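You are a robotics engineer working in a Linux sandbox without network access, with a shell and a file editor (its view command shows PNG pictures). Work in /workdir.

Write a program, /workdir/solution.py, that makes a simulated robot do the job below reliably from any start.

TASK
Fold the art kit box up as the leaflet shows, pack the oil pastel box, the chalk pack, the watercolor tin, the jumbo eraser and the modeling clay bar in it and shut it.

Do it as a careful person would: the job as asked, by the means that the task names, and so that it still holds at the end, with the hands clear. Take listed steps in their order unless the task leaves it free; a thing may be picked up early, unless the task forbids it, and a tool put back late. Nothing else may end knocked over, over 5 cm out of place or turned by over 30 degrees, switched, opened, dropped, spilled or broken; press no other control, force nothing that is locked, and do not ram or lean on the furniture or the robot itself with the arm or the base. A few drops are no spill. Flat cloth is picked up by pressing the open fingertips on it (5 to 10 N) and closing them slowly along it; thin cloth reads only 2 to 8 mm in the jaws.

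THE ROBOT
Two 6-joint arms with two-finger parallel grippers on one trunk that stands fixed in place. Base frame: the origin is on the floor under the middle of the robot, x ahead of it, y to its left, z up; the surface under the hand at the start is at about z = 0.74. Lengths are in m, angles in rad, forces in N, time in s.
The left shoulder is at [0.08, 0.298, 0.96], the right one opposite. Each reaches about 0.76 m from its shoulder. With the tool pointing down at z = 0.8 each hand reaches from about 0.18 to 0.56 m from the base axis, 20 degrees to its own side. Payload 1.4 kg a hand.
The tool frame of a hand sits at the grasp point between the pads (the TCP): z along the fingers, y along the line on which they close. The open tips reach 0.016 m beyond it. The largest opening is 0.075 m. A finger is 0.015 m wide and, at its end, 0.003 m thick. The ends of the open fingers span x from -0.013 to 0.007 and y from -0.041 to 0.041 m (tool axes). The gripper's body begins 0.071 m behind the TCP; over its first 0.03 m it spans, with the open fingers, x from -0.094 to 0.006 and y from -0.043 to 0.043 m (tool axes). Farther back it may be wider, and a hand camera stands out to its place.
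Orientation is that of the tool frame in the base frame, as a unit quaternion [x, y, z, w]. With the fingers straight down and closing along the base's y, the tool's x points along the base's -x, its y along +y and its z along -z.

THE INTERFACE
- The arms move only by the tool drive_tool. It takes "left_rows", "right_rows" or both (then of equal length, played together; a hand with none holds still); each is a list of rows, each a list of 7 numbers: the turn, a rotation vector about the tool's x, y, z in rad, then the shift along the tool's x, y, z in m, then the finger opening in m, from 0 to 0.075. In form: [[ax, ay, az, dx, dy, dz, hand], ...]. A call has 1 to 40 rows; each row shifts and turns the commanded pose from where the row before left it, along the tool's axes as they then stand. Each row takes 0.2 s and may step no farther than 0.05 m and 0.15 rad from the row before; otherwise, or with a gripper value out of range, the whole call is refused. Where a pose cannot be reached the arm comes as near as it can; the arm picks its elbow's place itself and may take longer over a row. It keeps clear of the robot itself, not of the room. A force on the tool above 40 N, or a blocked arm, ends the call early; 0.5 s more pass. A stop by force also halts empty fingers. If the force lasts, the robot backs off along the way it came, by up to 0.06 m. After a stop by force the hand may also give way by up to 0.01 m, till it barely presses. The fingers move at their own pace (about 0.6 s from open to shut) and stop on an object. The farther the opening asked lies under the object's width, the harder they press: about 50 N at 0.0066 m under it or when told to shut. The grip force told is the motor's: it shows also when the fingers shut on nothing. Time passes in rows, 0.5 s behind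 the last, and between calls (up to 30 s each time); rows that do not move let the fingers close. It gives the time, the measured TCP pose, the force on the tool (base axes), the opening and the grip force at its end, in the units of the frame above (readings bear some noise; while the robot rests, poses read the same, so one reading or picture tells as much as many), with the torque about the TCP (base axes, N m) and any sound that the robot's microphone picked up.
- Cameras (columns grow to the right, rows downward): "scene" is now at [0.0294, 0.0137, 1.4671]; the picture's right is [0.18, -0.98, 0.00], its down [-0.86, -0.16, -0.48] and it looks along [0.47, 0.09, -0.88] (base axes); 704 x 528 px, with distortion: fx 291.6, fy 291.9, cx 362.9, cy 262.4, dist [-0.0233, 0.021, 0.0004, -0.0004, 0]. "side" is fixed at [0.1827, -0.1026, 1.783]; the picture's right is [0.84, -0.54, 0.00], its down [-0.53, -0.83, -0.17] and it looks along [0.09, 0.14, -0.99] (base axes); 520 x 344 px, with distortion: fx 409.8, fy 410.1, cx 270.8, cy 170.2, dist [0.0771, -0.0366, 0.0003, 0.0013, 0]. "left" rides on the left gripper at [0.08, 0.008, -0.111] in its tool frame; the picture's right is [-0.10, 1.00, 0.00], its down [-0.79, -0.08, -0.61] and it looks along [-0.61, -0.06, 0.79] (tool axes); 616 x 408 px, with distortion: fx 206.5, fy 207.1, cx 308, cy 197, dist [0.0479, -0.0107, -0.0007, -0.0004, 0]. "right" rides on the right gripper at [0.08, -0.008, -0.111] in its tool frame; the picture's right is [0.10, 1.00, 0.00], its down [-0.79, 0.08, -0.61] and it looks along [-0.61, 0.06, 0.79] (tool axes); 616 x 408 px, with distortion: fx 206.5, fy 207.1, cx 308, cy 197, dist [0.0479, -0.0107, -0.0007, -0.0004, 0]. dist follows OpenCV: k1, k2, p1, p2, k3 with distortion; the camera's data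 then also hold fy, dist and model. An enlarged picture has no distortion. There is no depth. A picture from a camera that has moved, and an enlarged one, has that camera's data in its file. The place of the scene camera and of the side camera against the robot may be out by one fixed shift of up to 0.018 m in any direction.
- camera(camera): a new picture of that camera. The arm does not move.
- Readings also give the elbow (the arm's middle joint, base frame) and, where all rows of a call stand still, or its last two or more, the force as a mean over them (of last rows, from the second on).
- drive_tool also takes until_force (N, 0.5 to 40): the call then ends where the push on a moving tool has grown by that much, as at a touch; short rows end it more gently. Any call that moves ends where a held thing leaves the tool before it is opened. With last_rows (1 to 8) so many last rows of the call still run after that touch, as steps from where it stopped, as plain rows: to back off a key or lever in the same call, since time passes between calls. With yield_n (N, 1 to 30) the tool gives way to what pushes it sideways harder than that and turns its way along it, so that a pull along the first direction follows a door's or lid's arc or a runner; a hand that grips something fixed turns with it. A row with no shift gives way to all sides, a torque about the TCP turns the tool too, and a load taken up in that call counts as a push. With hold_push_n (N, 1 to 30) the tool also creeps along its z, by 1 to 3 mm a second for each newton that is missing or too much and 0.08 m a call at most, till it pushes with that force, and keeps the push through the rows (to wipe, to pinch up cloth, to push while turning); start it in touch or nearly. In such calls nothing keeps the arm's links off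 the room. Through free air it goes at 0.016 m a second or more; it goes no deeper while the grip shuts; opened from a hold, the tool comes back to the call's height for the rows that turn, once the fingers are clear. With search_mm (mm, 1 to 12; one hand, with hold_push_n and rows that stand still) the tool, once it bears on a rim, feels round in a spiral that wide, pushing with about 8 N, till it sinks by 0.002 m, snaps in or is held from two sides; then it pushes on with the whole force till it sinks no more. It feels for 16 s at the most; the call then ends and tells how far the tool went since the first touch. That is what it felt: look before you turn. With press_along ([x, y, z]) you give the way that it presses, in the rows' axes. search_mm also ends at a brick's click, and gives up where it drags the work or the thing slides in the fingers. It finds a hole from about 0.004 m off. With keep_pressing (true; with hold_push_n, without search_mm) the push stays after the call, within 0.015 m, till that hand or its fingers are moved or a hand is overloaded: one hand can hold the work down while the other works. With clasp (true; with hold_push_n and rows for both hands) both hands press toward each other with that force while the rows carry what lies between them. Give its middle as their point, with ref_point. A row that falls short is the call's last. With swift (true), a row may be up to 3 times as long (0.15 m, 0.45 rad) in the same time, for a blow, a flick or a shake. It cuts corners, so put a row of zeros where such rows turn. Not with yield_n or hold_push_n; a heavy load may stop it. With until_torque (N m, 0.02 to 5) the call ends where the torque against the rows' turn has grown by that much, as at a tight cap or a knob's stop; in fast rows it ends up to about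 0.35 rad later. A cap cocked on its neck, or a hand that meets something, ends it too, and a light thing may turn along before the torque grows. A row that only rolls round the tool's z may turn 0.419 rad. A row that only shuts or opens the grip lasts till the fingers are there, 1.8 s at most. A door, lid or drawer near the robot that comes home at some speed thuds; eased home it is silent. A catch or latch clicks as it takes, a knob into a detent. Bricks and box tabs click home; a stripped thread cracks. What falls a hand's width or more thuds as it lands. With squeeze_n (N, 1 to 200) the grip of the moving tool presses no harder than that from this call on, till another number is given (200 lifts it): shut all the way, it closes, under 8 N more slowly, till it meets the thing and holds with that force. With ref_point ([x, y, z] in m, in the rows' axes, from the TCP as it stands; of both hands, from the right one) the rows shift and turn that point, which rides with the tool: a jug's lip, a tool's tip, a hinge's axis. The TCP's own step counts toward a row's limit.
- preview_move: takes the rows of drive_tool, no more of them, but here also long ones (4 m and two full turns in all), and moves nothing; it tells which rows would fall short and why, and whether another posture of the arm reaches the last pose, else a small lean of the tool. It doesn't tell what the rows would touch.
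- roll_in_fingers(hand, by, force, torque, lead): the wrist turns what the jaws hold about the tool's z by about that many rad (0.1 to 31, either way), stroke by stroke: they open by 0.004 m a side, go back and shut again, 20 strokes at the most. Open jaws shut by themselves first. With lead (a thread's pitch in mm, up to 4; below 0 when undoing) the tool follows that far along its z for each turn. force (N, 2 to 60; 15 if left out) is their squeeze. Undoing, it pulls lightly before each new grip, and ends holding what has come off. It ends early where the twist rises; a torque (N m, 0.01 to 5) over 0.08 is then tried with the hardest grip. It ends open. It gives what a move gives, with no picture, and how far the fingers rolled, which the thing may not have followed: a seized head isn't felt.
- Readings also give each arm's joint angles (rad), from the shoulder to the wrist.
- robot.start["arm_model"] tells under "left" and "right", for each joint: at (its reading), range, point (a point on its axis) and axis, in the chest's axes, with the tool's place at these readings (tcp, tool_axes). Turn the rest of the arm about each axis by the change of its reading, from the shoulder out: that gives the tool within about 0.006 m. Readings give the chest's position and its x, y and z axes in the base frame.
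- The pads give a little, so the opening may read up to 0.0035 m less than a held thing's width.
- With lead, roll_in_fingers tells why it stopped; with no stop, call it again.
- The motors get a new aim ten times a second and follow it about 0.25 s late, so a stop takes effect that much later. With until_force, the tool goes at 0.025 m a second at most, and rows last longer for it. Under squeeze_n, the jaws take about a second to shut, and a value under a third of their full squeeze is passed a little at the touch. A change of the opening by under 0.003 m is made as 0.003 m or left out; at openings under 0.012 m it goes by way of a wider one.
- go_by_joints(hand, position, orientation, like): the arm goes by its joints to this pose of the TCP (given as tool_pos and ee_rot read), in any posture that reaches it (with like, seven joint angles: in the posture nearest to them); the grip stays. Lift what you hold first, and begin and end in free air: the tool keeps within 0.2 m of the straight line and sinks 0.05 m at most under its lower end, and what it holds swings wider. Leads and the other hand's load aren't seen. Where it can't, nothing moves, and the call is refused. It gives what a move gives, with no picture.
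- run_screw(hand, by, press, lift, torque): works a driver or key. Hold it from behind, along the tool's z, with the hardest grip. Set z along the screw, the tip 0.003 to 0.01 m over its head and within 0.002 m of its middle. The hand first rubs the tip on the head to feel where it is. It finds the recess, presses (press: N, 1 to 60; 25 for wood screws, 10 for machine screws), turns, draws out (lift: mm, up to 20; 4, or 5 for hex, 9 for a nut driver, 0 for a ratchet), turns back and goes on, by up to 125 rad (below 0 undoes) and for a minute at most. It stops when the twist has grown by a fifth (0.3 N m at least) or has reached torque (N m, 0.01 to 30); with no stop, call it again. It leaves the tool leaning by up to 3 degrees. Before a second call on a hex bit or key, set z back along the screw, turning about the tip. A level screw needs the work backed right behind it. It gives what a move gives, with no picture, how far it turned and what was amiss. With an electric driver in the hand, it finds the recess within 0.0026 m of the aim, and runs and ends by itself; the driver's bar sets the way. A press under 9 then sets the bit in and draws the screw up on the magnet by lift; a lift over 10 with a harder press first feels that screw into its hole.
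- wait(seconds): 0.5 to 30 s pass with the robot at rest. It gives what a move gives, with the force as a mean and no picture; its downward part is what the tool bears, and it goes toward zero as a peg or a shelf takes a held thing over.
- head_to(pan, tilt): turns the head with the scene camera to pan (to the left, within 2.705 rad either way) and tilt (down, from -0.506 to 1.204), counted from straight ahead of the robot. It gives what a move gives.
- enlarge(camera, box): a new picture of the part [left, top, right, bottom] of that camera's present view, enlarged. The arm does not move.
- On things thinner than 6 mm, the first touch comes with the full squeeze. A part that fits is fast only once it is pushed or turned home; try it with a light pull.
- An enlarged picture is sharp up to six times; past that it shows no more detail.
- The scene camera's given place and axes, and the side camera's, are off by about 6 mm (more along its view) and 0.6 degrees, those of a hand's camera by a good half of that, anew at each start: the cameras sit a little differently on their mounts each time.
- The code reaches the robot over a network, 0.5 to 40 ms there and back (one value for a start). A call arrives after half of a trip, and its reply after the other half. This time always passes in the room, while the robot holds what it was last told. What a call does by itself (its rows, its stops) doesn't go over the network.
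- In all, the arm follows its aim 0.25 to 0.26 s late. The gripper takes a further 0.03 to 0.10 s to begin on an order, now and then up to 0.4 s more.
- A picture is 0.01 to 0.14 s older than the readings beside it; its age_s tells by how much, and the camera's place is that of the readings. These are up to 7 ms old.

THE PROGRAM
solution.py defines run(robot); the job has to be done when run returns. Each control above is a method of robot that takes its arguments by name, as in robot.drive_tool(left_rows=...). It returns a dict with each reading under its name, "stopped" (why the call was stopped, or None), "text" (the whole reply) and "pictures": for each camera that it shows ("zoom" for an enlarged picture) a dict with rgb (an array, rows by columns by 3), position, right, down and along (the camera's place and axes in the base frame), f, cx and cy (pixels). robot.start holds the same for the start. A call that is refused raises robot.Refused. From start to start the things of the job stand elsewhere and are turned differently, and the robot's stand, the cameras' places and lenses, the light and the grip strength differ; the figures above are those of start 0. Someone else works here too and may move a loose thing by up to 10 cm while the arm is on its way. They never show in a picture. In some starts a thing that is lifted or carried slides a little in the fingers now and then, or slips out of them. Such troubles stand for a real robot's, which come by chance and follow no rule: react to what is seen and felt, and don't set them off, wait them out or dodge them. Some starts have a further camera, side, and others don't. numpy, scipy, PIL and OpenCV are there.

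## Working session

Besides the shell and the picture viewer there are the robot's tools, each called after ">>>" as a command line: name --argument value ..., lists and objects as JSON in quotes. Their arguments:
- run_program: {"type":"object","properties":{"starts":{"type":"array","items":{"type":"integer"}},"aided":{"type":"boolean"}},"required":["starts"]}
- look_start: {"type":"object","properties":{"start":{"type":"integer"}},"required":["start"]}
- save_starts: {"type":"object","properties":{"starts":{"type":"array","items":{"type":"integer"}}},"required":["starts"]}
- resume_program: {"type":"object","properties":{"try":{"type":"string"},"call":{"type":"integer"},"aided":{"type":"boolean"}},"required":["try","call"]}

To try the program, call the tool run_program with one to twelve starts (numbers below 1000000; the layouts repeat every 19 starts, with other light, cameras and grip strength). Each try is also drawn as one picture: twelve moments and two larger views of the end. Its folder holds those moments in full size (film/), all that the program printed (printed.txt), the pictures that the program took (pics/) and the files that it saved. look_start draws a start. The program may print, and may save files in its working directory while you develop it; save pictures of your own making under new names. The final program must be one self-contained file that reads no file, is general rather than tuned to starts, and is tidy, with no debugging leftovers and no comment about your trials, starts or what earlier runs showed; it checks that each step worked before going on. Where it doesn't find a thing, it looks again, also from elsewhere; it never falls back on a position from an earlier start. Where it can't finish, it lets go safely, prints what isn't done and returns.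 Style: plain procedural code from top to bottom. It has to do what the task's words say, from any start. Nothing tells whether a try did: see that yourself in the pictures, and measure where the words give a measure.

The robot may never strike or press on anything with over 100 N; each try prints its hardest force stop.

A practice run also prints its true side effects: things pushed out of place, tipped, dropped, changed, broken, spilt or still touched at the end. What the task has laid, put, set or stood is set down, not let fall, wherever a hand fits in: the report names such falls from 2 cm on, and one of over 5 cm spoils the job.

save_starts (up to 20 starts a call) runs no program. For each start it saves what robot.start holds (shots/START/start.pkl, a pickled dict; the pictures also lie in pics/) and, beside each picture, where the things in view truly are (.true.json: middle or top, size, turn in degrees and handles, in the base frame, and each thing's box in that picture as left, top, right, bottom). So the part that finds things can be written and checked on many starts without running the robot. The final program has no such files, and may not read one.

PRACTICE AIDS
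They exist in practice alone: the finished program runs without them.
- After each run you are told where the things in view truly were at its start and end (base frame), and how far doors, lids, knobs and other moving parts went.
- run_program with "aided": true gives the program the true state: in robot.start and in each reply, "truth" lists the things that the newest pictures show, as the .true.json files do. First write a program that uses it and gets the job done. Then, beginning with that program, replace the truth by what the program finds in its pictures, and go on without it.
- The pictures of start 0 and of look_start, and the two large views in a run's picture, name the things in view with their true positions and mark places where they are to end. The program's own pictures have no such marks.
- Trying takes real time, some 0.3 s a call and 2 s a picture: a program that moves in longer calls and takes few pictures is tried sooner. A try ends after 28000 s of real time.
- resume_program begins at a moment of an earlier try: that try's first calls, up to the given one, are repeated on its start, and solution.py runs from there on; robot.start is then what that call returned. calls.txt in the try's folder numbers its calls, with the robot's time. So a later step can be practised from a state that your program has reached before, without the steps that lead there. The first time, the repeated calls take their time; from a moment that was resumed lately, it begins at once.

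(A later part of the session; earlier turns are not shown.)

```bash
cd /workdir; cat src/d_see.py
```

```text
# ---------------------------------------------------------------- seeing
# A view is an enlarged picture with the true pose of its camera ('eye'). The box is found in views by
# laying its edges over them. What is fitted is a row of numbers; several rows are tried at once.

CREASES = list(PANELS)[1:]


def nudge(x):
    """Poses for rows of six numbers: a turn in degrees and a shift in mm."""
    R = Rotation.from_rotvec(np.radians(x[..., :3]).reshape(-1, 3)).as_matrix()
    return pose(R.reshape(x.shape[:-1] + (3, 3)), x[..., 3:] / 1000)


def slid(T, x):
    """The pose T, slid over the table by rows of three numbers: u and v in mm and a turn in degrees."""
    return T @ pose(turn(2, np.radians(x[..., 2])), x[..., :3] * [0.001, 0.001, 0])


def grid(*ranges):
    return np.stack(np.meshgrid(*ranges, indexing='ij'), -1).reshape(-1, len(ranges))


def span(reach, step):
    return np.arange(-reach, reach + step / 2, step)


def camera_pose(picture):
    R = Rotation.from_matrix(np.column_stack([picture[k] for k in ('right', 'down', 'along')]))
    return pose(R.as_matrix(), picture['position'])


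def pixels(view, points, eye):
    """Where points of the room lie in a view, as column and row."""
    rays = carry(np.linalg.inv(eye), points)
    return rays[..., :2] / np.maximum(rays[..., 2:], 0.01) * view['f'] + [view['cx'], view['cy']]


def take_view(camera, points):
    """A picture of the part of a camera's field that holds these points of the room."""
    whole = S['lens'][camera]
    eye = true_pose(camera) @ S['mount'][camera] if camera in HANDS else S['mount'][camera]
    size, spots = whole['size'], pixels(whole, points, eye)
    low = np.clip(spots.min(0) - 8, 0, size * 0.8)
    high = np.clip(spots.max(0) + 8, low + size * 0.2, size)
    view = dict(call('enlarge', camera=camera, box=[int(n) for n in (*low, *high)])['pictures']['zoom'], camera=camera, eye=eye)
    view['light'] = np.log(view['rgb'].mean(2, dtype=np.float32) + 20)
    view['scale'] = view['f'] / np.linalg.norm(np.mean(points, 0) - eye[:3, 3]) / 1000      # pixels for a mm
    if camera in HANDS:
        view['joints'] = joints_under_load(camera)
    return view


def in_picture(view, spots):
    """Which of these pixels are in the view and not hidden by the camera's own gripper."""
    x, y = np.moveaxis((spots - [view['cx'], view['cy']]) / view['f'], -1, 0)
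    free = (np.abs(x) > np.minimum(0.2 + y, 0.65)) | (view['camera'] not in HANDS)
    return free & ((spots > 3) & (spots < np.array(view['light'].shape[::-1]) - 3)).all(-1)


def sample(image, spots):
    x, y = np.moveaxis(np.clip(spots - 0.5, 0, np.array(image.shape[::-1]) - 1), -1, 0)
    return map_coordinates(image, [y, x], order=1)


def frames_for(angles):
    """The panels' frames, stacked, for rows of crease angles."""
    frames = panel_frames(dict(zip(CREASES, np.moveaxis(angles, -1, 0))))
    return np.stack(np.broadcast_arrays(*frames.values()), -3)


def eye_over_panels(box, frames, eye):
    """The camera's place against each panel, as if that lay flat in the blank."""
    return carry(np.linalg.inv(frames), 1000 * carry(np.linalg.inv(box), eye[..., :3, 3])[..., None, :])


def rim_in_sight(box, frames, eye, chosen):
    """Which of the chosen rim points are seen on the box's outline, and which on a cut edge before another panel."""
    eyes = eye_over_panels(box, frames, eye) - CARD / 2 * Z
    inner = eyes[..., 2] > 0
    own, beyond = RIM_PANEL[chosen], RIM_BEYOND[chosen]
    seen, backed = (beyond < 0) | (inner[..., own] != inner[..., beyond]), False
    points = carry(frames[..., own, :, :], RIM[chosen])
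    for k in range(len(PANELS)):
        flat = (points - frames[..., k, None, :3, 3]) @ frames[..., k, :3, :3] - CARD / 2 * Z
        e = eyes[..., k, None, :]
        share = flat[..., 2] / (flat[..., 2] - e[..., 2] + 1e-9)
        in_line = (own != k) & (beyond != k) & (share < 1) & (panel_at(flat + share[..., None] * (e - flat)) == k)
        seen, backed = seen & ~(in_line & (share > 0.003)), backed | in_line & (share < -0.003)
    return seen & ~backed, seen & backed & (beyond < 0)


def rim_pixels(view, box, frames, eye, chosen):
    """Where the chosen rim points lie in a view, on the faces toward the camera, and the way out across the edge."""
    own = RIM_PANEL[chosen]
    inner = eye_over_panels(box, frames, eye)[..., own, 2:] > CARD / 2
    face = RIM[chosen] + np.where(inner, 0.5, -0.5) * CARD * Z
    eye = (np.linalg.inv(box) @ eye)[..., None, :, :]
    spots, ahead = (pixels(view, carry(frames[..., own, :, :], p) / 1000, eye)
                    for p in (face, face + np.cross(Z, RIM_OUT[chosen])))
    return spots, unit((ahead - spots)[..., ::-1] * [-1, 1] + 1e-9) * np.where(inner, 1, -1)


def contrast(view, spots, ways, blur):
    """How well (1 at most) the picture gets darker across these edge points, within about `blur` mm."""
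    sigma = max(blur * view['scale'], 0.8)
    if blur not in view:
        view[blur] = cv2.GaussianBlur(view['light'], (0, 0), sigma * 0.7)
    step = sample(view[blur], spots - sigma * ways) - sample(view[blur], spots + sigma * ways)
    return np.clip(step / 0.25, -0.4, 1)


def streak(view, spots, ways, blur):
    """How well (1 at most) a line of any shade runs through these points, within about `blur` mm."""
    shades = [sample(view['light'], spots + k * max(blur, 3) * view['scale'] * ways) for k in np.linspace(-1, 1, 7)]
    return np.minimum(np.abs(np.diff(shades, axis=0)).sum(0) / 0.6, 1)


def support(view, box, angles, eye, blur, chosen):
    """How well a view bears out each of these boxes, sets of angles or camera poses."""
    frames = frames_for(angles)
    outer, inner = rim_in_sight(box.reshape(-1, 4, 4).mean(0), frames, eye.reshape(-1, 4, 4).mean(0), chosen)
    ever = (outer | inner).reshape(-1, len(chosen)).any(0)
    spots, ways = rim_pixels(view, box, frames, eye, chosen[ever])
    marks = (contrast(view, spots, ways, blur) - 0.3) * outer[..., ever]
    if inner.any():
        marks += (streak(view, spots, ways, blur) - 0.4) * inner[..., ever]
    return (marks * in_picture(view, spots)).sum(-1)


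def best_of(rows, score):
    return rows[np.concatenate([score(part) for part in np.array_split(rows, len(rows) // 1000 + 1)]).argmax()]


def edge_misses(view, spots, ways, reach):
    """How far (pixels) beyond these points the picture's edge lies, and whether there is one within `reach` mm."""
    reach = max(reach * view['scale'], 2)
    steps = np.linspace(-reach, reach, 33)
    drop = sum(side * sample(view['light'], spots[:, None] + (steps[:, None] - side * 0.8) * ways[:, None]
                             + aside * ways[:, None, ::-1] * [1, -1]) for side in (1, -1) for aside in (-1.5, 0, 1.5)) / 3
    best = (np.minimum(drop, 0.3 + drop / 3) * np.exp(-(steps / reach) ** 2)).argmax(1)
    weight = np.maximum(drop, 0) ** 2 * (np.abs(steps - steps[best, None]) < 1.2)
    return weight @ steps / (weight.sum(1) + 1e-9), drop[np.arange(len(best)), best] > 0.05


def settle(views, model, x, mean, spread, reaches):
    """Change x till the edges of model(x) = (box, angles, eyes) lie on those in the views."""
    for reach in reaches:
        box, angles, eyes = model(x + np.r_[[0 * x], np.diag(spread) / 100])
        frames, slopes, misses = frames_for(angles), [], []
        for view, eye in zip(views, eyes):
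            seen = np.flatnonzero(rim_in_sight(box[0], frames.reshape(-1, len(PANELS), 4, 4)[0], eye[0], np.arange(len(RIM)))[0])
            spots, ways = rim_pixels(view, box, frames, eye, seen)
            miss, found = edge_misses(view, spots[0], ways[0], reach)
            found &= in_picture(view, spots[0])
            slopes.append(100 * ((spots[1:] - spots[0]) * ways[0]).sum(-1).T[found] / view['scale'])
            misses.append(miss[found] / view['scale'])
        slopes, misses, change = np.concatenate(slopes), np.concatenate(misses), 0 * x
        for tolerance in np.array([1, 0.5, 0.25, 0.2]) * reach:
            weighted = slopes.T / (1 + ((misses - slopes @ change) / tolerance) ** 2) / 4
            change = np.linalg.solve(weighted @ slopes + np.eye(len(x)), weighted @ misses + (mean - x) / spread)
        x = x + change * spread
    return x


def box_points(*states):
    """Points of the room that the box spans, as it stands and with these other angles."""
    return in_room(np.concatenate([carry(frames_for(angle_row(**state))[RIM_PANEL], RIM) for state in ({}, *states)]))


def angle_row(**other):
    return np.array([(S['angles'] | other)[name] for name in CREASES], float)


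def table_view():
    return take_view('scene', grid([0.17, 0.75], [-0.62, 0.42], [S['box'][2, 3]]))


def search_box(views, reach, degrees):
    """Look for the box, folded as it is, within so many mm and degrees of where it was."""
    for blur, every, rows in ((9, 4, grid(span(reach, 12), span(reach, 12), span(degrees, 4))),
                              (3, 2, grid(span(12, 3), span(12, 3), span(4, 1)))):
        S['box'] = slid(S['box'], best_of(rows, lambda x: sum(
            support(v, slid(S['box'], x), angle_row(), v['eye'], blur, np.arange(0, len(RIM), every)) for v in views)))


def search_angles(views, names):
    """Try these creases through their ranges, a few at a time, with a liking for the angles that are expected."""
    lid = grid(np.arange(0, 100, 6.), np.arange(0, 196, 3.))
    groups = {('front', 'top', 'inner'): np.r_[grid(np.arange(0, 71, 5.), np.arange(0, 91, 10.), [2]), [[90, 82, 97]]],
              ('back', 'lid'): (lid @ [[1, -1], [0, 1]])[np.abs(lid[:, 1] - lid[:, 0] - 47) < 54]}
    groups |= {(name,): grid(np.arange(-44, 112, 4.)) for name in CREASES if not any(name in group for group in groups)}
    for group in [group for group in groups if set(group) & set(names)]:
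        now = angle_row()
        rows = np.tile(now, (len(groups[group]) + 1, 1))
        rows[1:, [CREASES.index(name) for name in group]] = groups[group]
        every = 1 + int(np.log10(len(rows)) - 1)
        best = best_of(rows, lambda rows: -np.abs(rows - now).sum(1) / 10 + every * sum(
            support(v, S['box'], rows, v['eye'], 1 + 1.5 * every, np.arange(0, len(RIM), every)) for v in views))
        S['angles'] = S['angles'] | dict(zip(CREASES, best))


def refine_box(views, names):
    """Fit the box's place and angles closely, and the hand cameras' poses with them, which are returned."""
    def model(x):
        return slid(S['box'], x), x[:, 3:17], [view['eye'] @ nudge(x[:, 17 + 6 * k:23 + 6 * k]) for k, view in enumerate(views)]

    mean = np.r_[0, 0, 0, angle_row(), np.zeros(6 * len(views))]
    creases = np.where(np.isin(CREASES, names), 4, np.where(np.abs(angle_row()) < 0.5, 0.05, 1))
    spread = np.r_[10, 10, 3, creases, [0.05] * 3, [0.3] * 3, ([0.2] * 3 + [1.2] * 3) * len(HANDS)]
    box, angles, eyes = model(settle(views, model, mean, mean, spread, (7, 5, 3.5, 2.5))[None])
    S['box'], S['angles'] = box[0], S['angles'] | dict(zip(CREASES, angles[0]))
    return [eye[0] for eye in eyes]


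def match(view):
    """The share of the box's outline that a view bears out."""
    frames = frames_for(angle_row())
    outline = np.flatnonzero(rim_in_sight(S['box'], frames, view['eye'], np.arange(len(RIM)))[0])
    spots, ways = rim_pixels(view, S['box'], frames, view['eye'], outline)
    found = contrast(view, spots, ways, 2)[in_picture(view, spots)] > 0.3
    return found.sum() / max(len(found), 100)


def locate(views, names, reach, degrees):
    """Find the box in the views of the head and of the parked hands."""
    seen = views[:1] + [dict(view, eye=view['eye'] @ S['skew'][view['camera']]) for view in views[1:]]
    search_box(seen, reach, degrees)
    search_angles(seen, names)
    eyes = refine_box(seen, names)
    skew = {view['camera']: np.linalg.inv(view['eye']) @ eye for view, eye in zip(views[1:], eyes[1:])}
    return dict(match=match(views[0]), box=S['box'], angles=S['angles'], skew=skew)


def look(names=(), expected={}):
    """From the parked hands and the head, see where the box is and how far these creases are folded."""
    points = box_points(expected)
    travel({h: parked(h) for h in HANDS})
    views = [take_view(camera, np.r_[points - 0.02, points + 0.02]) for camera in ('scene', *HANDS)]
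    before = dict(match=0.55, box=S['box'], angles=S['angles'] | expected, skew=S['skew'])
    S.update(before)
    fits = [before, locate(views, names, 24, 8)]
    if fits[1]['match'] < 0.84:
        S.update(before)
        fits.append(locate([table_view(), *views[1:]], CREASES, 144, 44))
    S.update(max(fits, key=lambda fit: fit['match']))
    if S['match'] == before['match']:
        raise Trouble('the box is not to be seen')


def find_leaflet(view):
    """The leaflet's foot is the straight line beyond the blank that is bright behind and dark in front."""
    def steps(rows, ys):
        foot = carry(slid(S['box'], rows)[:, None], grid([0], ys, [0.005]))
        spots = pixels(view, foot, view['eye'])
        return contrast(view, spots, np.array([0, 1]), 6) * in_picture(view, spots) * (panel_at(in_box(foot + 0.008 * U)) < 0)

    turned = np.degrees(np.arctan2(S['box'][1, 0], S['box'][0, 0]))
    rows = grid(np.arange(130, 400, 3.), [0], span(40, 2))
    rows = np.c_[heading(rows[:, 2:] - turned)[:, :2] * rows[:, :1], rows[:, 2] - turned]
    row = best_of(rows, lambda rows: steps(rows, span(0.25, 0.01)).sum(1))
    ys = span(0.5, 0.01)
    runs = label(median_filter(steps(row[None], ys)[0], 9) > 0.3)[0]
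    ys = ys[runs == np.bincount(runs, runs > 0).argmax()]
    S['leaflet'], S['leaflet width'] = slid(S['box'], row) @ pose(np.eye(3), ys.mean() * V), np.ptp(ys) + 0.02


# ---------------------------------------------------------------- calibrating

def view_stops(hand, tips, points, count):
    """Unlike postures, with the fingertips at one of these places, from which a hand's camera sees the points."""
    tilts = [-Z] + [swing(t, -Z, heading(a)) for t in (18, 36) for a in range(0, 360, 45)]
    R = np.array([axes(z, heading(a)) for z in tilts for a in range(0, 360, 30)])
    T = pose(R, tips[:, None] - R @ TIP).reshape(-1, 4, 4)
    q = joints_for(hand, T)
    c = balls(hand, q, 0)
    rays = carry(np.linalg.inv(T @ S['mount'][hand])[:, None], points)
    x, y = np.moveaxis(rays[..., :2] / np.maximum(rays[..., 2:], 0.01), -1, 0)
    sight = ((np.abs(x) < 1.4) & (y > -0.9) & (np.abs(x) > 0.2 + y) & (y < 0.4)).mean(1)
    sight *= (margin(q) > 0.12) & (room_around(c) > 0.045) & (c[..., 2] - RADII > TABLE + 0.07).all(1)
    good = sight >= min(0.45, sight.max())
    T, q = T[good], q[good] * [3, 3, 2, 2, 2, 1]
    apart, chosen = cdist(q, q), [sight[good].argmax()]
    while len(chosen) < count:
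        chosen.append(apart[chosen].min(0).argmax())
    return [dict(parked(hand), T=T[k]) for k in sorted(chosen, key=lambda k: q[k, 5])]


def fit_calibration(views):
    """Find the joints' errors, the cameras' mounts and the blank's place from these views of the flat blank."""
    def model(x):
        arms = dict(zip(HANDS, np.moveaxis(x[:, 9:45].reshape(-1, 2, 3, 6), 0, 2)))
        mounts = {h: S['mount'][h] @ nudge(arms[h][2]) for h in HANDS} | {'scene': S['mount']['scene'] @ nudge(x[:, 3:9])}
        eyes = []
        for k, view in enumerate(views):
            eye, h = mounts[view['camera']], view['camera']
            if h in HANDS:
                q = view['joints']
                eye = tool_at(h, q + np.radians(arms[h][0] + arms[h][1] * weight_torques(h, q))) @ eye
            eyes.append(eye @ nudge(x[:, 45 + 6 * k:51 + 6 * k]))
        return slid(S['box'], x), angle_row(), eyes

    mean = np.r_[np.zeros(9), np.tile(np.r_[np.zeros(6), np.degrees(SAG), np.zeros(6)], 2), np.zeros(6 * len(views))]
    arm = [2] * 6 + [0.01, 0.05, 0.05, 0.15, 0.15, 0.1] + [0.35] * 3 + [3] * 3
    spread = np.r_[30, 30, 3, [0.6] * 3, [12] * 3, arm, arm, ([0.06] * 3 + [0.3] * 3) * len(views)]
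    x, tries = mean.copy(), grid(span(10, 1.25), span(10, 1.25), span(5, 2.5), [0], [0], span(20, 20))
    for k, eye in enumerate(model(mean[None])[2]):
        if views[k]['camera'] in HANDS:
            x[45 + 6 * k:51 + 6 * k] = best_of(tries, lambda rows: support(
                views[k], S['box'], angle_row(), eye @ nudge(rows), 5, np.arange(0, len(RIM), 3)))
    x = settle(views, model, x, mean, spread, (12, 12, 8, 6, 4, 3, 2.5, 2.5))
    box, _, eyes = model(x[None])
    S['box'], S['mount']['scene'] = box[0], S['mount']['scene'] @ nudge(x[3:9])
    for h, (offset, sag, mount) in zip(HANDS, x[9:45].reshape(2, 3, 6)):
        S['offset'][h], S['sag'][h], S['mount'][h] = np.radians(offset), np.radians(sag), S['mount'][h] @ nudge(mount)
    return x, eyes


def calibrate():
    """Find the flat blank and the leaflet, and learn from the blank how the arms and cameras truly stand."""
    travel({h: parked(h) for h in HANDS})
    call('head_to', pan=-0.15, tilt=1.12)
    S['mount']['scene'] = camera_pose(call('camera', camera='scene')['pictures']['scene'])
    for _ in range(3):
        table = table_view()
        search_box([table], 240, 60)
        find_leaflet(table)
        views = [take_view(camera, box_points()) for camera in ('scene', *HANDS)]
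        for hand in HANDS:
            for p in view_stops(hand, in_room(grid([-100, 0, 90], [-220, -110, 0, 110], [90, 150])), box_points()[RIM_BEYOND < 0][::8], 9):
                travel({hand: p})
                views.append(take_view(hand, box_points()))
            travel({hand: parked(hand)})
        before, table = S['box'], table_view()
        search_box([table], 144, 44)
        if np.all(np.array(distance(before, S['box'])) < [0.007, 0.04]):
            break
    S['dev'] = fit_calibration(views)[0]
    find_leaflet(dict(table, eye=S['mount']['scene']))
    for h in HANDS:
        S['aim'][h]['T'] = true_pose(h)


def begin(robot):
    S.update(robot=robot, reading=robot.start, told={}, aim={}, slip={}, box=pose(np.eye(3), [0.42, -0.12, TABLE]),
             angles=dict.fromkeys(PANELS, 0), offset=dict.fromkeys(HANDS, np.zeros(6)), sag=dict.fromkeys(HANDS, SAG),
             floor=dict.fromkeys(HANDS, 0), skew=dict.fromkeys(HANDS, np.eye(4)), supplies={}, packed=set(), missed=set(), failures=0, dice=np.random.default_rng(0))
    S['lens'] = {camera: dict(f=p['f'], cx=p['cx'], cy=p['cy'], size=np.array(p['rgb'].shape[1::-1]))
                 for camera, p in robot.start['pictures'].items()}
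    S['mount'] = {h: np.linalg.inv(read_pose(h)) @ camera_pose(robot.start['pictures'][h]) for h in HANDS}
    for h in HANDS:
        start_from_reading(h)
```

```bash
cd /workdir; cat src/e_fold.py
```

```text
# ---------------------------------------------------------------- folding

def pad(point, out, along, lean, slant, yaw=0, w=75, force=(0, 0, 0), other=(0, 0, 0)):
    """The pad of the finger on the side `out` at a point. The tool's x lies about along `along`;
    the wrist leans by `lean` toward `out` and by `slant` toward `along`."""
    out, along = swing(yaw, out, along), swing(yaw, along, -out)
    down = swing(slant, -Z, -along)
    R = axes(swing(lean, down, -out), swing(slant, along, -Z))
    return stop(point, R, w, force, np.sign(R[:, 1] @ out), other)


def press_on(hand, spot, R, force):
    """Set the shut fingers gently on a spot and lean on it."""
    spot = spot + S['floor'][hand] * Z
    move(hand, *[stop(spot + z * Z, R) for z in (9, 6.5, 4, 1.5, -1)], stop(spot, R, force=force))
    return lambda f: stop(spot, R, force=f)


def plan_stroke(after, ways, spots, force, step=30, sweeps=()):
    """Of these ways (cost, hand, stops) take the best, while the other hand holds the box on one of the spots.
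    `after` holds the angles that the creases should keep."""
    cost, hand, stops, spot, R, gap = choose(ways, spots, force, box_cloud(*[S['angles'] | a for a in ({}, *sweeps)]))
    return dict(cost=cost, hand=hand, stops=stops, spot=spot, R=R, force=force, step=step, after=after)


def make_stroke(hand, stops, spot, R, force, step, **_):
    holder = OTHER[hand]
    print('plan', round(_['cost'], 2), hand, ints(in_box(carry(stops['near'][0]['T'], TIP))), (S['box'][:3, :3].T @ stops['near'][0]['T'][:3, [0, 2]]).T.round(2).tolist(), spot, R[:, [0, 2]].T.round(2).tolist())
    travel({hand: stops['near'][0], holder: stop(spot + 12 * Z, R)})
    hold = press_on(holder, spot, R, force * Z)
    if 'land' in stops:
        move(hand, *stops['land'], step=3)
    if 'feel' in stops:
        move(hand, *stops['feel'], rest=1); st('feel', [hand])
        off = np.clip(fingertip(hand)[2] - S['floor'][hand], -8, 8)
        S['floor'][hand] += off / 2
        stops = {stage: [dict(p, T=raised(p, off)['T']) for p in path] for stage, path in stops.items()}
    go({hand: stops['push'], holder: [hold(force * Z), hold(force)]}, step); st('push')
    move(hand, *stops['fold'], step=step); st('fold')
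    if 'seat' in stops:
        for p in stops['seat']:
            move(hand, p, step=8, rest=3); st('seat')
    go({hand: stops['leave'], holder: [hold(force * [0.5, 0.5, 1]), hold(force * Z)]})
    move(holder, hold(0 * Z), raised(hold(0 * Z), 10)); st('off')


def lift_ways(out, hinge, length, places, radial, tangential, top):
    """Ways to catch the edge of a flat panel with the tip of a pad and bend it up by `top` degrees."""
    def stops(hand, along, place, slant):
        def at(angle, force=(0, 0, 0), off=0, up=0):
            point = (hinge + off) * out + place * np.cross(Z, out) + length * swing(angle, out)
            return pad(point + (up + S['floor'][hand]) * Z, out, along, 6, slant, 12 * np.sign(slant), 75, force)

        def pushing(angle, share=1):
            return at(angle, share * (min(0.2 + angle / 18, 1) * tangential * swing(angle + 90, out)
                                      - radial * swing(angle, out)))

        return dict(near=[at(0, off=9, up=12)], land=[at(0, off=9, up=-1.5)], feel=[at(0, -5 * Z, off=9)],
                    push=[at(0, -2 * Z, off=3, up=-1), at(0, -2 * Z - radial * out, up=-1)],
                    fold=[pushing(a) for a in np.linspace(0, top, 8)[1:]],
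                    leave=[pushing(0.7 * top, 0.4), at(top / 2), at(top / 2, off=10)])

    return [(abs(slant - 4) / 25 + abs(place) / 100, hand, stops(hand, s * np.cross(Z, out), place, slant))
            for hand in HANDS for s in (1, -1) for place in places for slant in (8, 15, -8)]


def side_stops(hand, out, along, v, slant, now):
    """A pad catches the edge of a side wall, which stands at `now` degrees, and presses it nearly flat on the floor."""
    edge = 52.6
    height = edge * np.sin(np.radians(now))
    depth = min(height, 12)

    def at(angle, force=(0, 0, 0), off=0, up=0, w=75):
        radius = edge - (depth + 2) * (angle > 90)
        point = (SIDE_U + off) * out + v * V + radius * swing(angle, out) - depth * (angle <= 90) * Z
        return pad(point + (up + S['floor'][hand]) * Z, out, along, 6, slant, 12 * np.sign(slant), w, force)

    def pushing(angle, radial, tangential):
        force = tangential * swing(angle + 90, out) - radial * swing(angle, out)
        return at(angle, force, up=2 * (angle > 90), w=np.interp(angle, [75, 120], [75, 34]))

    down = 2 * Z * (height <= depth)
    return dict(near=[at(now, off=9, up=12)], land=[at(now, off=9, up=-1.5)],
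                push=[at(now, -down, off=3, up=-1), at(now, -down / 2 - 5 * out, up=-1)],
                fold=[pushing(a, np.clip(5 / np.tan(np.radians(a)), 1.5, 8), min(1 + (a - now) / 4, 5.3))
                      for a in np.r_[now + 8:124:12]]
                + [pushing(133, 2, 6.5), pushing(141, 3, 11), pushing(149, 3, 15)] + [pushing(156, 3, 17)] * 35,
                leave=[pushing(135, 1, 5), pushing(110, 0, 2), at(80, w=40), at(80, off=12, up=5, w=40)])


def floor_spots(out, depths, widths=(-30, 0, 30)):
    """Spots on the box's floor, so far toward `out`; the farther, the better."""
    return [(*(d * out + w * np.cross(Z, out) + CARD * Z), (max(depths) - d) / 200 + abs(w) / 100)
            for d in depths for w in widths]


def plan_side(side):
    out, now = U if side == 'far' else -U, S['angles'][side]
    if now < 6:
        return plan_stroke({side: 14}, lift_ways(out, SIDE_U, 52.6, (-35, 0, 35), 9.5, 5.5, 42),
                           floor_spots(out, (-20, 5, 30)), 5.5 * out - 18 * Z)
    ways = [(abs(slant - 4) / 25 + abs(v) / 100, hand, side_stops(hand, out, along, v, slant, now))
            for hand in HANDS for along in (V, -V) for v in (-35, 0, 35) for slant in (8, 16, 24, -8, -16)]
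    return plan_stroke({side: 86, side + ' front': -28, side + ' back': -28}, ways, floor_spots(out, (-70, -45, -20)), 3 * out - 14 * Z)


def ear_stops(out, end, along, lean, slant, roll):
    """The outer finger sweeps the ear in, the inner one takes over, and both pinch it against its wall."""
    R = axes(swing(lean, swing(slant, -Z, -along), -out), swing(roll, swing(slant, along, -Z), out))
    middle = 103 + 12 * np.tan(np.radians(lean))
    lead = 5 + 20 * np.tan(np.radians(45 - slant)) if along @ end > 0 else 6

    def at(u, v, z, w, push=0, angle=0):
        return stop(u * out + (v + lead) * end + z * Z, R, w, push * swing(angle, -out, -end))

    return dict(near=[at(126, 126, 65, 70)], push=[at(126, 126, 20, 70), at(100, 128, 18, 60)],
                fold=[at(84, 130, 18, 56, 1), at(68, 126, 18, 46, 1.2, 25), at(56, 112, 20, 38, 1.2, 55),
                      at(50, 82, 24, 38, 1.2, 90), at(54, 112, 24, 42), at(62, 140, 24, 50), at(118, 140, 26, 66),
                      at(116, 116, 28, 70, 1, 60), at(113, 92, 32, 72, 1.5, 80),
                      at(112, 75, 32, 68, 1.5, 90), at(middle, 58, 31, 55, 1.2, 90),
                      at(middle, 48, 30, 35, 0.6, 90)] + [at(middle, 48, 30, 17)] * 3,
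                leave=[at(middle, 58, 30, 55), at(111, 80, 32, 70), at(112, 102, 34, 72), at(112, 106, 78, 72)])


def plan_ear(ear):
    out, end = U if 'far' in ear else -U, V if 'front' in ear else -V
    ways = [(max(5 - lean, 0) / 10 + max(lean - 5, 0) / 20 + abs(roll) / 25 + abs(tilt - (30 if s > 0 else 10)) / 20, hand,
             ear_stops(out, end, s * end, lean, s * tilt, roll))
            for hand in HANDS for s in (1, -1) for lean in (0, -8, 8, -16, 16) for tilt in (25, 15, 35, 5, -5)
            for roll in (0, -15, 15)]
    spots = [(*(u * out + v * end + CARD * Z), np.hypot(u, v) / 150) for u in (-50, 0) for v in (-50, -10)]
    return plan_stroke({ear: 83}, ways, spots, -12 * Z, 15)


def inner_wall(u, front, top, inner, radius):
    """A point on the inner wall, so far from its crease."""
    return (u * U + FRONT_V * V + CARD / 2 * Z + WALL * swing(front, V) + 6.4 * swing(front + top, V)
            + radius * swing(front + top + inner, V))


def crease_stops(hand, along, u, slant):
    """The jaws slip over the inner wall; one fingertip holds the front wall down while they bend its top crease."""
    _, v, z = inner_wall(u, *[S['angles'][name] for name in ('front', 'top', 'inner')], 50.2) - FRONT_V * V
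    now, length = np.degrees(np.arctan2(z, v)), np.hypot(v, z)

    def edge(angle, depth, lean, w, radial=0, tangential=0, off=0):
        point = u * U + (FRONT_V + off) * V + length * swing(angle, V) - depth * swing(lean, Z, V)
        force = tangential * swing(angle + 90, V) - radial * swing(angle, V)
        return pad(point + S['floor'][hand] * Z, V, along, lean, slant, 0, w, force)

    def wall(angle, radius, lean, w, down=0, up=0):
        point = u * U + FRONT_V * V + radius * swing(angle, V) + (CARD + up + S['floor'][hand]) * Z
        return pad(point, -V, along, -lean, slant, 0, w, -down * Z)

    return dict(near=[edge(now, -2, 6, 60, off=10)], land=[edge(now, 12, 6, 60, off=10)],
                push=[edge(now, 12, 6, 60, off=3), edge(now, 12, 6, 60, 3)],
                fold=[edge(now + 12, 12, 14, 60, 4, 2.5), edge(now / 2 + 38, 14, 14, 60, 2, 2.7), edge(62, 14, 10, 56, 1, 2.7)]
                + [edge(80, 14, 6, 50, 0.5, 2.7)] * 8 + [edge(55, 18, 20, 50, 0, 1), edge(29, 22, 38, 50)]
                + [wall(53, 42, 38, 42), wall(37, 42, 37, 34, 1), wall(27, 42, 28, 30, 4), wall(14, 42, 13, 26, 7),
                   wall(0, 43, 0, 22, 10), wall(0, 48, 0, 11, 10)] + [wall(0, 53, 0, 0, 9)] * 3 + [wall(0, 53, -22, 0, 9)] * 8,
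                leave=[wall(0, 53, 0, 0, 5), wall(0, 48, 4, 25, 2), wall(0, 42, 8, 55, up=8), wall(0, 42, 8, 55, up=85)])


def raise_stops(hand, along, u, slant):
    """A pad against the creased top of the front wall stands that wall up."""
    now = [S['angles'][name] for name in ('front', 'top', 'inner')]
    outside = max(inner_wall(u, *now, r)[1] for r in (0, 53)) + 10

    def at(v, z, force=(0, 0, 0)):
        return pad([u, v, z + S['floor'][hand]], V, along, 5, slant, 0, 75, force)

    def pushing(angle, inward):
        _, v, z = inner_wall(u, angle, 0, 0, -6.4)
        return at(v + 1.5 + 15 / np.tan(np.radians(angle)) * (angle > 85), max(z - 17, 3), max(2 - angle / 30, 0) * Z - inward * V)

    first = max(now[0] + 8, 22)
    low = max(WALL * np.sin(np.radians(first)) - 15.5, 3)
    return dict(near=[at(outside, 45)], push=[at(outside, low), at(outside - 15, low, -V)],
                fold=[pushing(first, 5), pushing(first, 9), pushing(first, 9)]
                + [pushing(a, np.interp(a, [40, 70], [9, 6.5])) for a in np.linspace(first, 82, 7)[1:]],
                leave=[pushing(62, 3), pushing(45, 0), at(146, 40), at(150, 100)])


def roll_stops(hand, along, u, slant):
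    """The outer finger stands the front wall up and backs it; the inner one takes the inner wall over and down."""
    def at(v, z, lean, w, push=0, other=(0, 0), down=0):
        return pad([u, v, z + S['floor'][hand]], V, along, lean, slant, 0, w, [0, -push, -down], [0, *other])

    free = at(105, 27, 0, 34)
    return dict(near=[at(180, 58, 50, 54)], push=[at(180, 33, 50, 54), at(164, 33, 50, 54)],
                fold=[at(135, 32, 50, 54, 0, (-1.5, -0.3)), at(110, 31, 50, 54, 0, (-2, -1.5)),
                      at(93, 29, 51, 54, 5, (-1.5, -1.5)), at(93, 29, 41, 53, 4, (-0.5, -4)),
                      at(93, 28, 31, 52, 2.5, (0, -6.5)), at(93, 27, 18, 47, 3, (3, -8.5)),
                      at(93, 26, 3, 38, 7, (5, -8)), at(100, 25, -14, 34, 9, (7.5, -7)),
                      at(99, 25, -14, 22, 9, (8, -7)), at(94, 25, -12, 8, 1, down=8), at(94, 25, -12, 8, 1, down=8)],
                seat=[at(97, 25, -17, 12, 1, down=10), at(100, 26, -21, 15, 1, down=12), at(103, 27, -25, 18, 1, down=14), at(105, 27, -25, 22, 1, down=14), at(106, 27, -25, 26, 1, down=8)],
                leave=[at(107, 27, -15, 32), free, raised(free, 55), raised(free, 90)])


def plan_front(_):
    def ways(stops, slants):
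        return [(abs(slant) / 20 + abs(u) / 60, hand, stops(hand, along, u, slant))
                for hand in HANDS for along in (U, -U) for u in (-25, 0, 25) for slant in slants]

    front, top = S['angles']['front'], S['angles']['top']
    if on_panel('inner', (0, 201))[2] < 13:
        return plan_stroke(dict(front=10, top=4, inner=3), lift_ways(V, FRONT_V, 109.7, (-25, 0, 25), 9, 3, 44),
                           floor_spots(V, (-20, 5, 30)), 5 * V - 18 * Z)
    if top < 30:
        return plan_stroke(dict(front=10, top=54, inner=3), ways(crease_stops, (0, 8, -8, 16, -16)),
                           floor_spots(V, (-50, -25, 0)), 2 * V - 16 * Z, 15)
    if front < 30:
        return plan_stroke(dict(front=43, top=55, inner=3), ways(raise_stops, (0, 10, -10, 20, -20)),
                           floor_spots(V, (-60, -40, -20)), 3 * V - 18 * Z, 15)
    return plan_stroke(dict.fromkeys(('far', 'near', 'far front', 'near front', 'front'), 90) | dict(top=82, inner=97),
                       ways(roll_stops, (0, 10, -10, 20, -20)),
                       floor_spots(V, (-65, -45)), 2 * V - 18 * Z, 15)


def on_panel(name, point, **angles):
    """Where a point (u, v) of the flat blank has gone, with these creases at other angles than now."""
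    return carry(panel_frames(S['angles'] | angles)[name], [*point, CARD / 2])


def lid_stops(hand, along, u, slant, lean):
    """A pad goes under the flap and bends the lid up; then the jaws take the flap and draw the back wall after it."""
    def at(back, lid, w=75, push=0, pull=0, off=0, depth=26):
        angle = back + lid
        leaning = np.interp(angle, [20, 64, 90], [lean, 27, 4])
        edge = on_panel('flap', (u, -361.7), back=back, lid=lid)
        point = edge - depth * swing(max(angle, 90 - leaning), -V) - (1.5 + off) * swing(leaning, V)
        point[2] = max(point[2], 10) + S['floor'][hand]
        return pad(point, -V, along, leaning, slant, 0, w, push * swing(angle + 90, -V) + pull * swing(angle, -V))

    now = S['angles']['back'], S['angles']['lid']
    return dict(near=[at(*now, off=22, depth=-20)], push=[at(*now, off=22), at(*now, off=5)],
                fold=[at(*state, push=1.2) for state in np.linspace([now[0], now[1] + 8, 75], [8, 56, 30], 7)]
                + [at(8, 56, 0, 1)] * 4 + [at(*state, 0, 1, 7.5) for state in np.linspace([14, 52], [66, 24], 5)]
                + [at(66, 24, 0, 1, 7.5)] * 12,
                leave=[at(50, 26, 0, 0.3, 1), at(32, 28, 0)] + [at(32, 28, 50, off=22)] * 2 + [at(32, 28, 50, off=22, depth=-25)])


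def behind_lid(u, back, lid, along_lid, off=0):
    """A point behind the lid's outer face, so far from its hinge."""
    return on_panel('lid', (u, -144.8 - along_lid), back=back, lid=lid) - (1.5 + off) * swing(back + lid + 90, -V)


def back_stops(hand, along, u, slant, lean):
    """The shut fingers push the lid upright, come in low behind it, wedge the back wall up and press it home."""
    def at(v, z, push=0):
        return pad([u, v, z + S['floor'][hand]], -V, along, lean, slant, 0, 0, push * V)

    def on_lid(*place, push=0):
        return at(*behind_lid(u, *place)[1:], push)

    now = S['angles']['back'], S['angles']['lid']
    low = np.clip(WALL * np.sin(np.radians(now[0])) - 5, 8, 16)
    return dict(near=[on_lid(*now, 240, 30)], push=[on_lid(*now, 195, 30), on_lid(*now, 190, 10)],
                fold=[on_lid(*place, push=0.6) for place in ((32, 35, 190), (44, 46, 185), (46, 42, 125))]
                + [at(-155, 75, 0.6), at(-163, low + 6, 0.6), at(-150, low, 1), at(-135, low, 2), at(-120, low + 6, 4),
                   at(-108, 30, 5.5), at(-100, 36, 6.5)] + [at(-93, 40, 8.5)] * 32,
                leave=[at(-110, 34, 4), at(-150, 30), at(-205, 60), at(-250, 130)])


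def plan_back(_):
    spots = floor_spots(-V, (-55, -35, -10, 20))
    if on_panel('flap', (0, -361.7))[2] < 18:
        return plan_stroke(dict(back=4, lid=5), lift_ways(-V, FRONT_V, 270, (-40, 0, 40), 5, 1.3, 36), spots, -2 * V - 16 * Z)
    if S['angles']['back'] < 13:
        ways = [(abs(slant) / 20 + abs(u) / 100 + (50 - lean) / 20, hand, lid_stops(hand, along, u, slant, lean))
                for hand in HANDS for along in (U, -U) for u in (-40, 0, 40) for slant in (0, 12, -12, 24, -24)
                for lean in (50, 40, 30)]
        return plan_stroke(dict(back=30, lid=27), ways, floor_spots(-V, (-5, 15, 40)), -20 * Z, sweeps=[dict(back=80, lid=12)])
    ways = [(abs(slant) / 20 + abs(u) / 60 + abs(45 - lean) / 10, hand, back_stops(hand, along, u, slant, lean))
            for hand in HANDS for along in (U, -U) for u in (-30, 0, 30) for slant in (0, 12, -12, 24, -24)
            for lean in (45, 38)]
    return plan_stroke(dict(back=42, lid=27), ways, spots, -3 * V - 20 * Z, sweeps=[dict(back=91, lid=a) for a in (0, 22)])


def lid_axes(**angles):
    """The direction from the lid's hinge to its flap, and the normal of its inner face."""
    frame = panel_frames(S['angles'] | angles)['lid']
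    return -frame[:3, 1], frame[:3, 2]


def wing_bend_stops(side, tilt, facing, first, last):
    """The jaws take a wing by its top corner and turn it about its crease."""
    out, (up, inward) = U if side == 'far' else -U, lid_axes()
    root = on_panel('lid', (107 * out[0], -276 + tilt / 4))

    def at(tool, wing, w, back=0):
        along = swing(tool, out, inward)
        R = axes(-swing(tilt, up, along), facing * swing(tilt, along, -up))
        return stop(root + (27 - tilt / 15) * swing(wing, out, inward) - back * R[:, 2], R, w)

    now = S['angles'][side + ' wing']
    first = max(first, now)
    return dict(near=[at(first, now, 50, 50)], push=[at(first, now, 50), at(first, now, 50)],
                fold=[at(first, (first + now) / 2, 20)] + [at(first, first, 0)] * 3
                + [at(a, a, 0) for a in np.linspace(first, last, 9)[1:]] + [at(last, last, 0)] * 10,
                leave=[at(a, a, 0) for a in np.linspace(last, 70, 4)] + [at(70, 70, 36)] * 2 + [at(70, 70, 36, 55)])


def wing_press_stops(side, tilt, facing):
    """One finger goes behind the lid; the other pushes the wing over and presses it flat against the lid."""
    out, (up, inward) = U if side == 'far' else -U, lid_axes()
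    root = on_panel('lid', (107 * out[0], -279 + tilt / 4))
    R = axes(-swing(tilt, up, out), facing * swing(tilt, out, -up))

    def at(beyond, over, w, push=0, lift=0):
        return stop(root + (beyond + 6) * out + over * inward + lift * up, R, w, -push * out, np.sign(R[:, 1] @ inward))

    return dict(near=[at(38, 30, 52, lift=45)], push=[at(38, 30, 52), at(20, 30, 52)],
                fold=[at(0, 32, 46, 2.8), at(-14, 30, 36, 5.5), at(-24, 24, 26, 5), at(-28, 12, 12, 2)] + [at(-28, 5, 0)] * 15,
                leave=[at(-26, 25, 30), at(-10, 48, 60), at(10, 55, 70), at(25, 55, 70, lift=45)])


def flap_stops(along, u, slant, low):
    """The jaws take the flap and turn it about its crease, while the lid leans back to `low` degrees."""
    back, lid, now = (S['angles'][name] for name in ('back', 'lid', 'flap'))

    def at(flap, w, away=0):
        give = max(back + lid - low, 0) * np.clip((flap - now) / 55, 0, 1) / 2
        angles = dict(back=back - give, lid=lid - give, flap=flap)
        frame = panel_frames(S['angles'] | angles)['flap']
        R = axes(swing(slant, frame[:3, 1], -along), swing(slant, along, frame[:3, 1]))
        return stop(on_panel('flap', (u, -339), **angles) - away * R[:, 2], R, w)

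    return dict(near=[at(now, 60, 50)], push=[at(now, 60), at(now, 60)],
                fold=[at(now, 0)] * 4 + [at(a, 0) for a in np.linspace(now, 118, 7)[1:]] + [at(118, 0)] * 12,
                leave=[at(85, 0), at(58, 0), at(58, 50), at(58, 50), at(58, 50, 50)])


def plan_wing(wing):
    side, spots = wing.split()[0], floor_spots(-V, (-10, 20, 50), (-50, 0, 50))
    if S['angles']['back'] < 30:
        return plan_back('back')
    if S['angles'][wing] < 55:
        ways = [(first / 60 + (130 - last) / 20, hand, wing_bend_stops(side, tilt, facing, first, last))
                for hand in HANDS for tilt, facing in ((0, -1), (15, -1), (30, -1), (45, 1), (60, 1))
                for first in (0, 20, 40) for last in (130, 120)]
        return plan_stroke({wing: 70, 'back': S['angles']['back']}, ways, spots, -20 * Z, 20)
    ways = [(0, hand, wing_press_stops(side, tilt, facing))
            for hand in HANDS for tilt, facing in ((0, -1), (15, -1), (30, -1), (35, 1), (45, 1), (60, 1))]
    return plan_stroke({wing: 100, 'back': S['angles']['back']}, ways, spots, (2 if side == 'far' else -2) * U - 20 * Z, 20)


def plan_flap(_):
    ways = [(abs(slant) / 20 + abs(u) / 50 + (low - 20) / 20, hand, flap_stops(along, u, slant, low))
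            for hand in HANDS for along in (U, -U) for u in (-40, 0, 40) for slant in (0, 15, -15) for low in (50, 35, 20)]
    tops = [(*SUPPLIES[name]['slot'], CARD + SUPPLIES[name]['size'][2], 0) for name in S['packed'] if SUPPLIES[name]['squeeze'] > 10]
    return plan_stroke(dict(back=12, lid=24, flap=62), ways, tops or floor_spots(-V, (-50, -20, 10), (-50, 0, 50)), -(9 if tops else 12) * Z, 20)


def shut_stops(hand, along, u, slant):
    """The upper finger bears on the lid near its hinge, which keeps the back wall up; the lower one ends behind that wall."""
    def at(back, lid, along_lid, push=0, off=0, lean=45, backing=0):
        point = behind_lid(u, back, lid, along_lid, off + 3) + S['floor'][hand] * Z
        return pad(point, V, along, -lean, slant, 0, 52, push * swing(back + lid + 90, -V), backing * V)

    back, lid = S['angles']['back'], S['angles']['lid']
    return dict(near=[at(back, lid, 235, off=25)], push=[at(back, lid, 175, off=25), at(back, lid, 170, off=5)],
                fold=[at(b, a, d, f) for b, a, d, f in ((30, 35, 165, 0.4), (48, 47, 160, 0.6), (52, 44, 100, 0.8), (58, 42, 40, 2),
                                                        (74, 44, 40, 3), (90, 48, 40, 4.2), (90, 58, 40, 5))],
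                back=[at(90, 58, 40, 3, backing=2), at(90, 58, 40, 3, backing=4), at(90, 60, 40, 4, backing=7),
                      at(90, 69, 40, 6.5, lean=41, backing=7), at(90, 80, 40, 7.5, lean=36, backing=7)], down=[at(90, 90, 40, 8, lean=25)],
                leave=[at(90, 90, 40, 0, lean=25), at(90, 90, 40, off=50, lean=25)])


def tuck_stops(hand, along, u, slant):
    """A fingertip backs the front wall, then pushes the flap in behind it and presses the lid down."""
    def at(point, force=(0, 0, 0), lean=48):
        return pad(np.add(point, S['floor'][hand] * Z), V, along, lean, slant, 0, 0, force)

    def on_flap(lid, flap, push=0, off=0):
        outward = -swing(180 + lid + flap, -V)
        point = on_panel('flap', (u, -317.5 - 28), back=90, lid=lid, flap=flap) + (3 + off) * outward
        return at(point, -push * outward)

    now = S['angles']['flap']
    return dict(near=[at([u, 115, 70])], back=[at([u, 115, 35]), at([u, 97, 35]), at([u, 95, 35], -1.5 * V)],
                over=[at([u, 140, 45]), at([u, 155, 100]), at([u, 130, 160]), on_flap(60, now, off=12)],
                fold=[on_flap(60, now + 10, 2), on_flap(60, 85, 5.5), on_flap(61, 104, 7), on_flap(70, 106, 7), on_flap(80, 106, 7)],
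                off=[on_flap(80, 100, 4), at([u, 105, 72]), at([u, 105, 115], lean=30), at([u, 65, 115], lean=20)],
                press=[at([u, 65, 85], lean=20), at([u, 65, 60], -4 * Z, 20), at([u, 65, 56], -7 * Z, 20)],
                leave=[at([u, 65, 58], lean=20), at([u, 65, 120], lean=20)])


def plan_shut(_):
    options = [(abs(slant) / 20 + abs(u) / 40, along, u, slant) for along in (U, -U) for u in (-20, 0, 20) for slant in (0, 12, -12, 24, -24)]
    right, left = (reachable([(cost, hand, stops(hand, *rest)) for cost, *rest in options])[0]
                   for hand, stops in (('right', shut_stops), ('left', tuck_stops)))
    return dict(cost=right[0] + left[0], right=right[2], left=left[2], after=dict(back=89, lid=92, flap=87))


def shut(right, left, **_):
    for w in (right, left): print('plan', ints(in_box(carry(w['fold'][0]['T'], TIP))), (S['box'][:3, :3].T @ w['fold'][0]['T'][:3, [0, 2]]).T.round(2).tolist())
    travel({'right': right['near'][0], 'left': left['near'][0]})
    go({'right': right['push'], 'left': left['back']}, 15); st('push')
    move('right', *right['fold'], step=15, rest=2); st('lid')
    move('left', *left['over']); st('over')
    for p, q in zip(left['fold'], right['back']):
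        go({'left': [p], 'right': [q]}, 8, rest=2); st('tuck')
    go({'left': left['off'], 'right': right['down']}, 12); st('off')
    move('left', *left['press'], step=5, rest=15); st('press')
    go({'left': left['leave'], 'right': right['leave']}, 15); st('leave')
```

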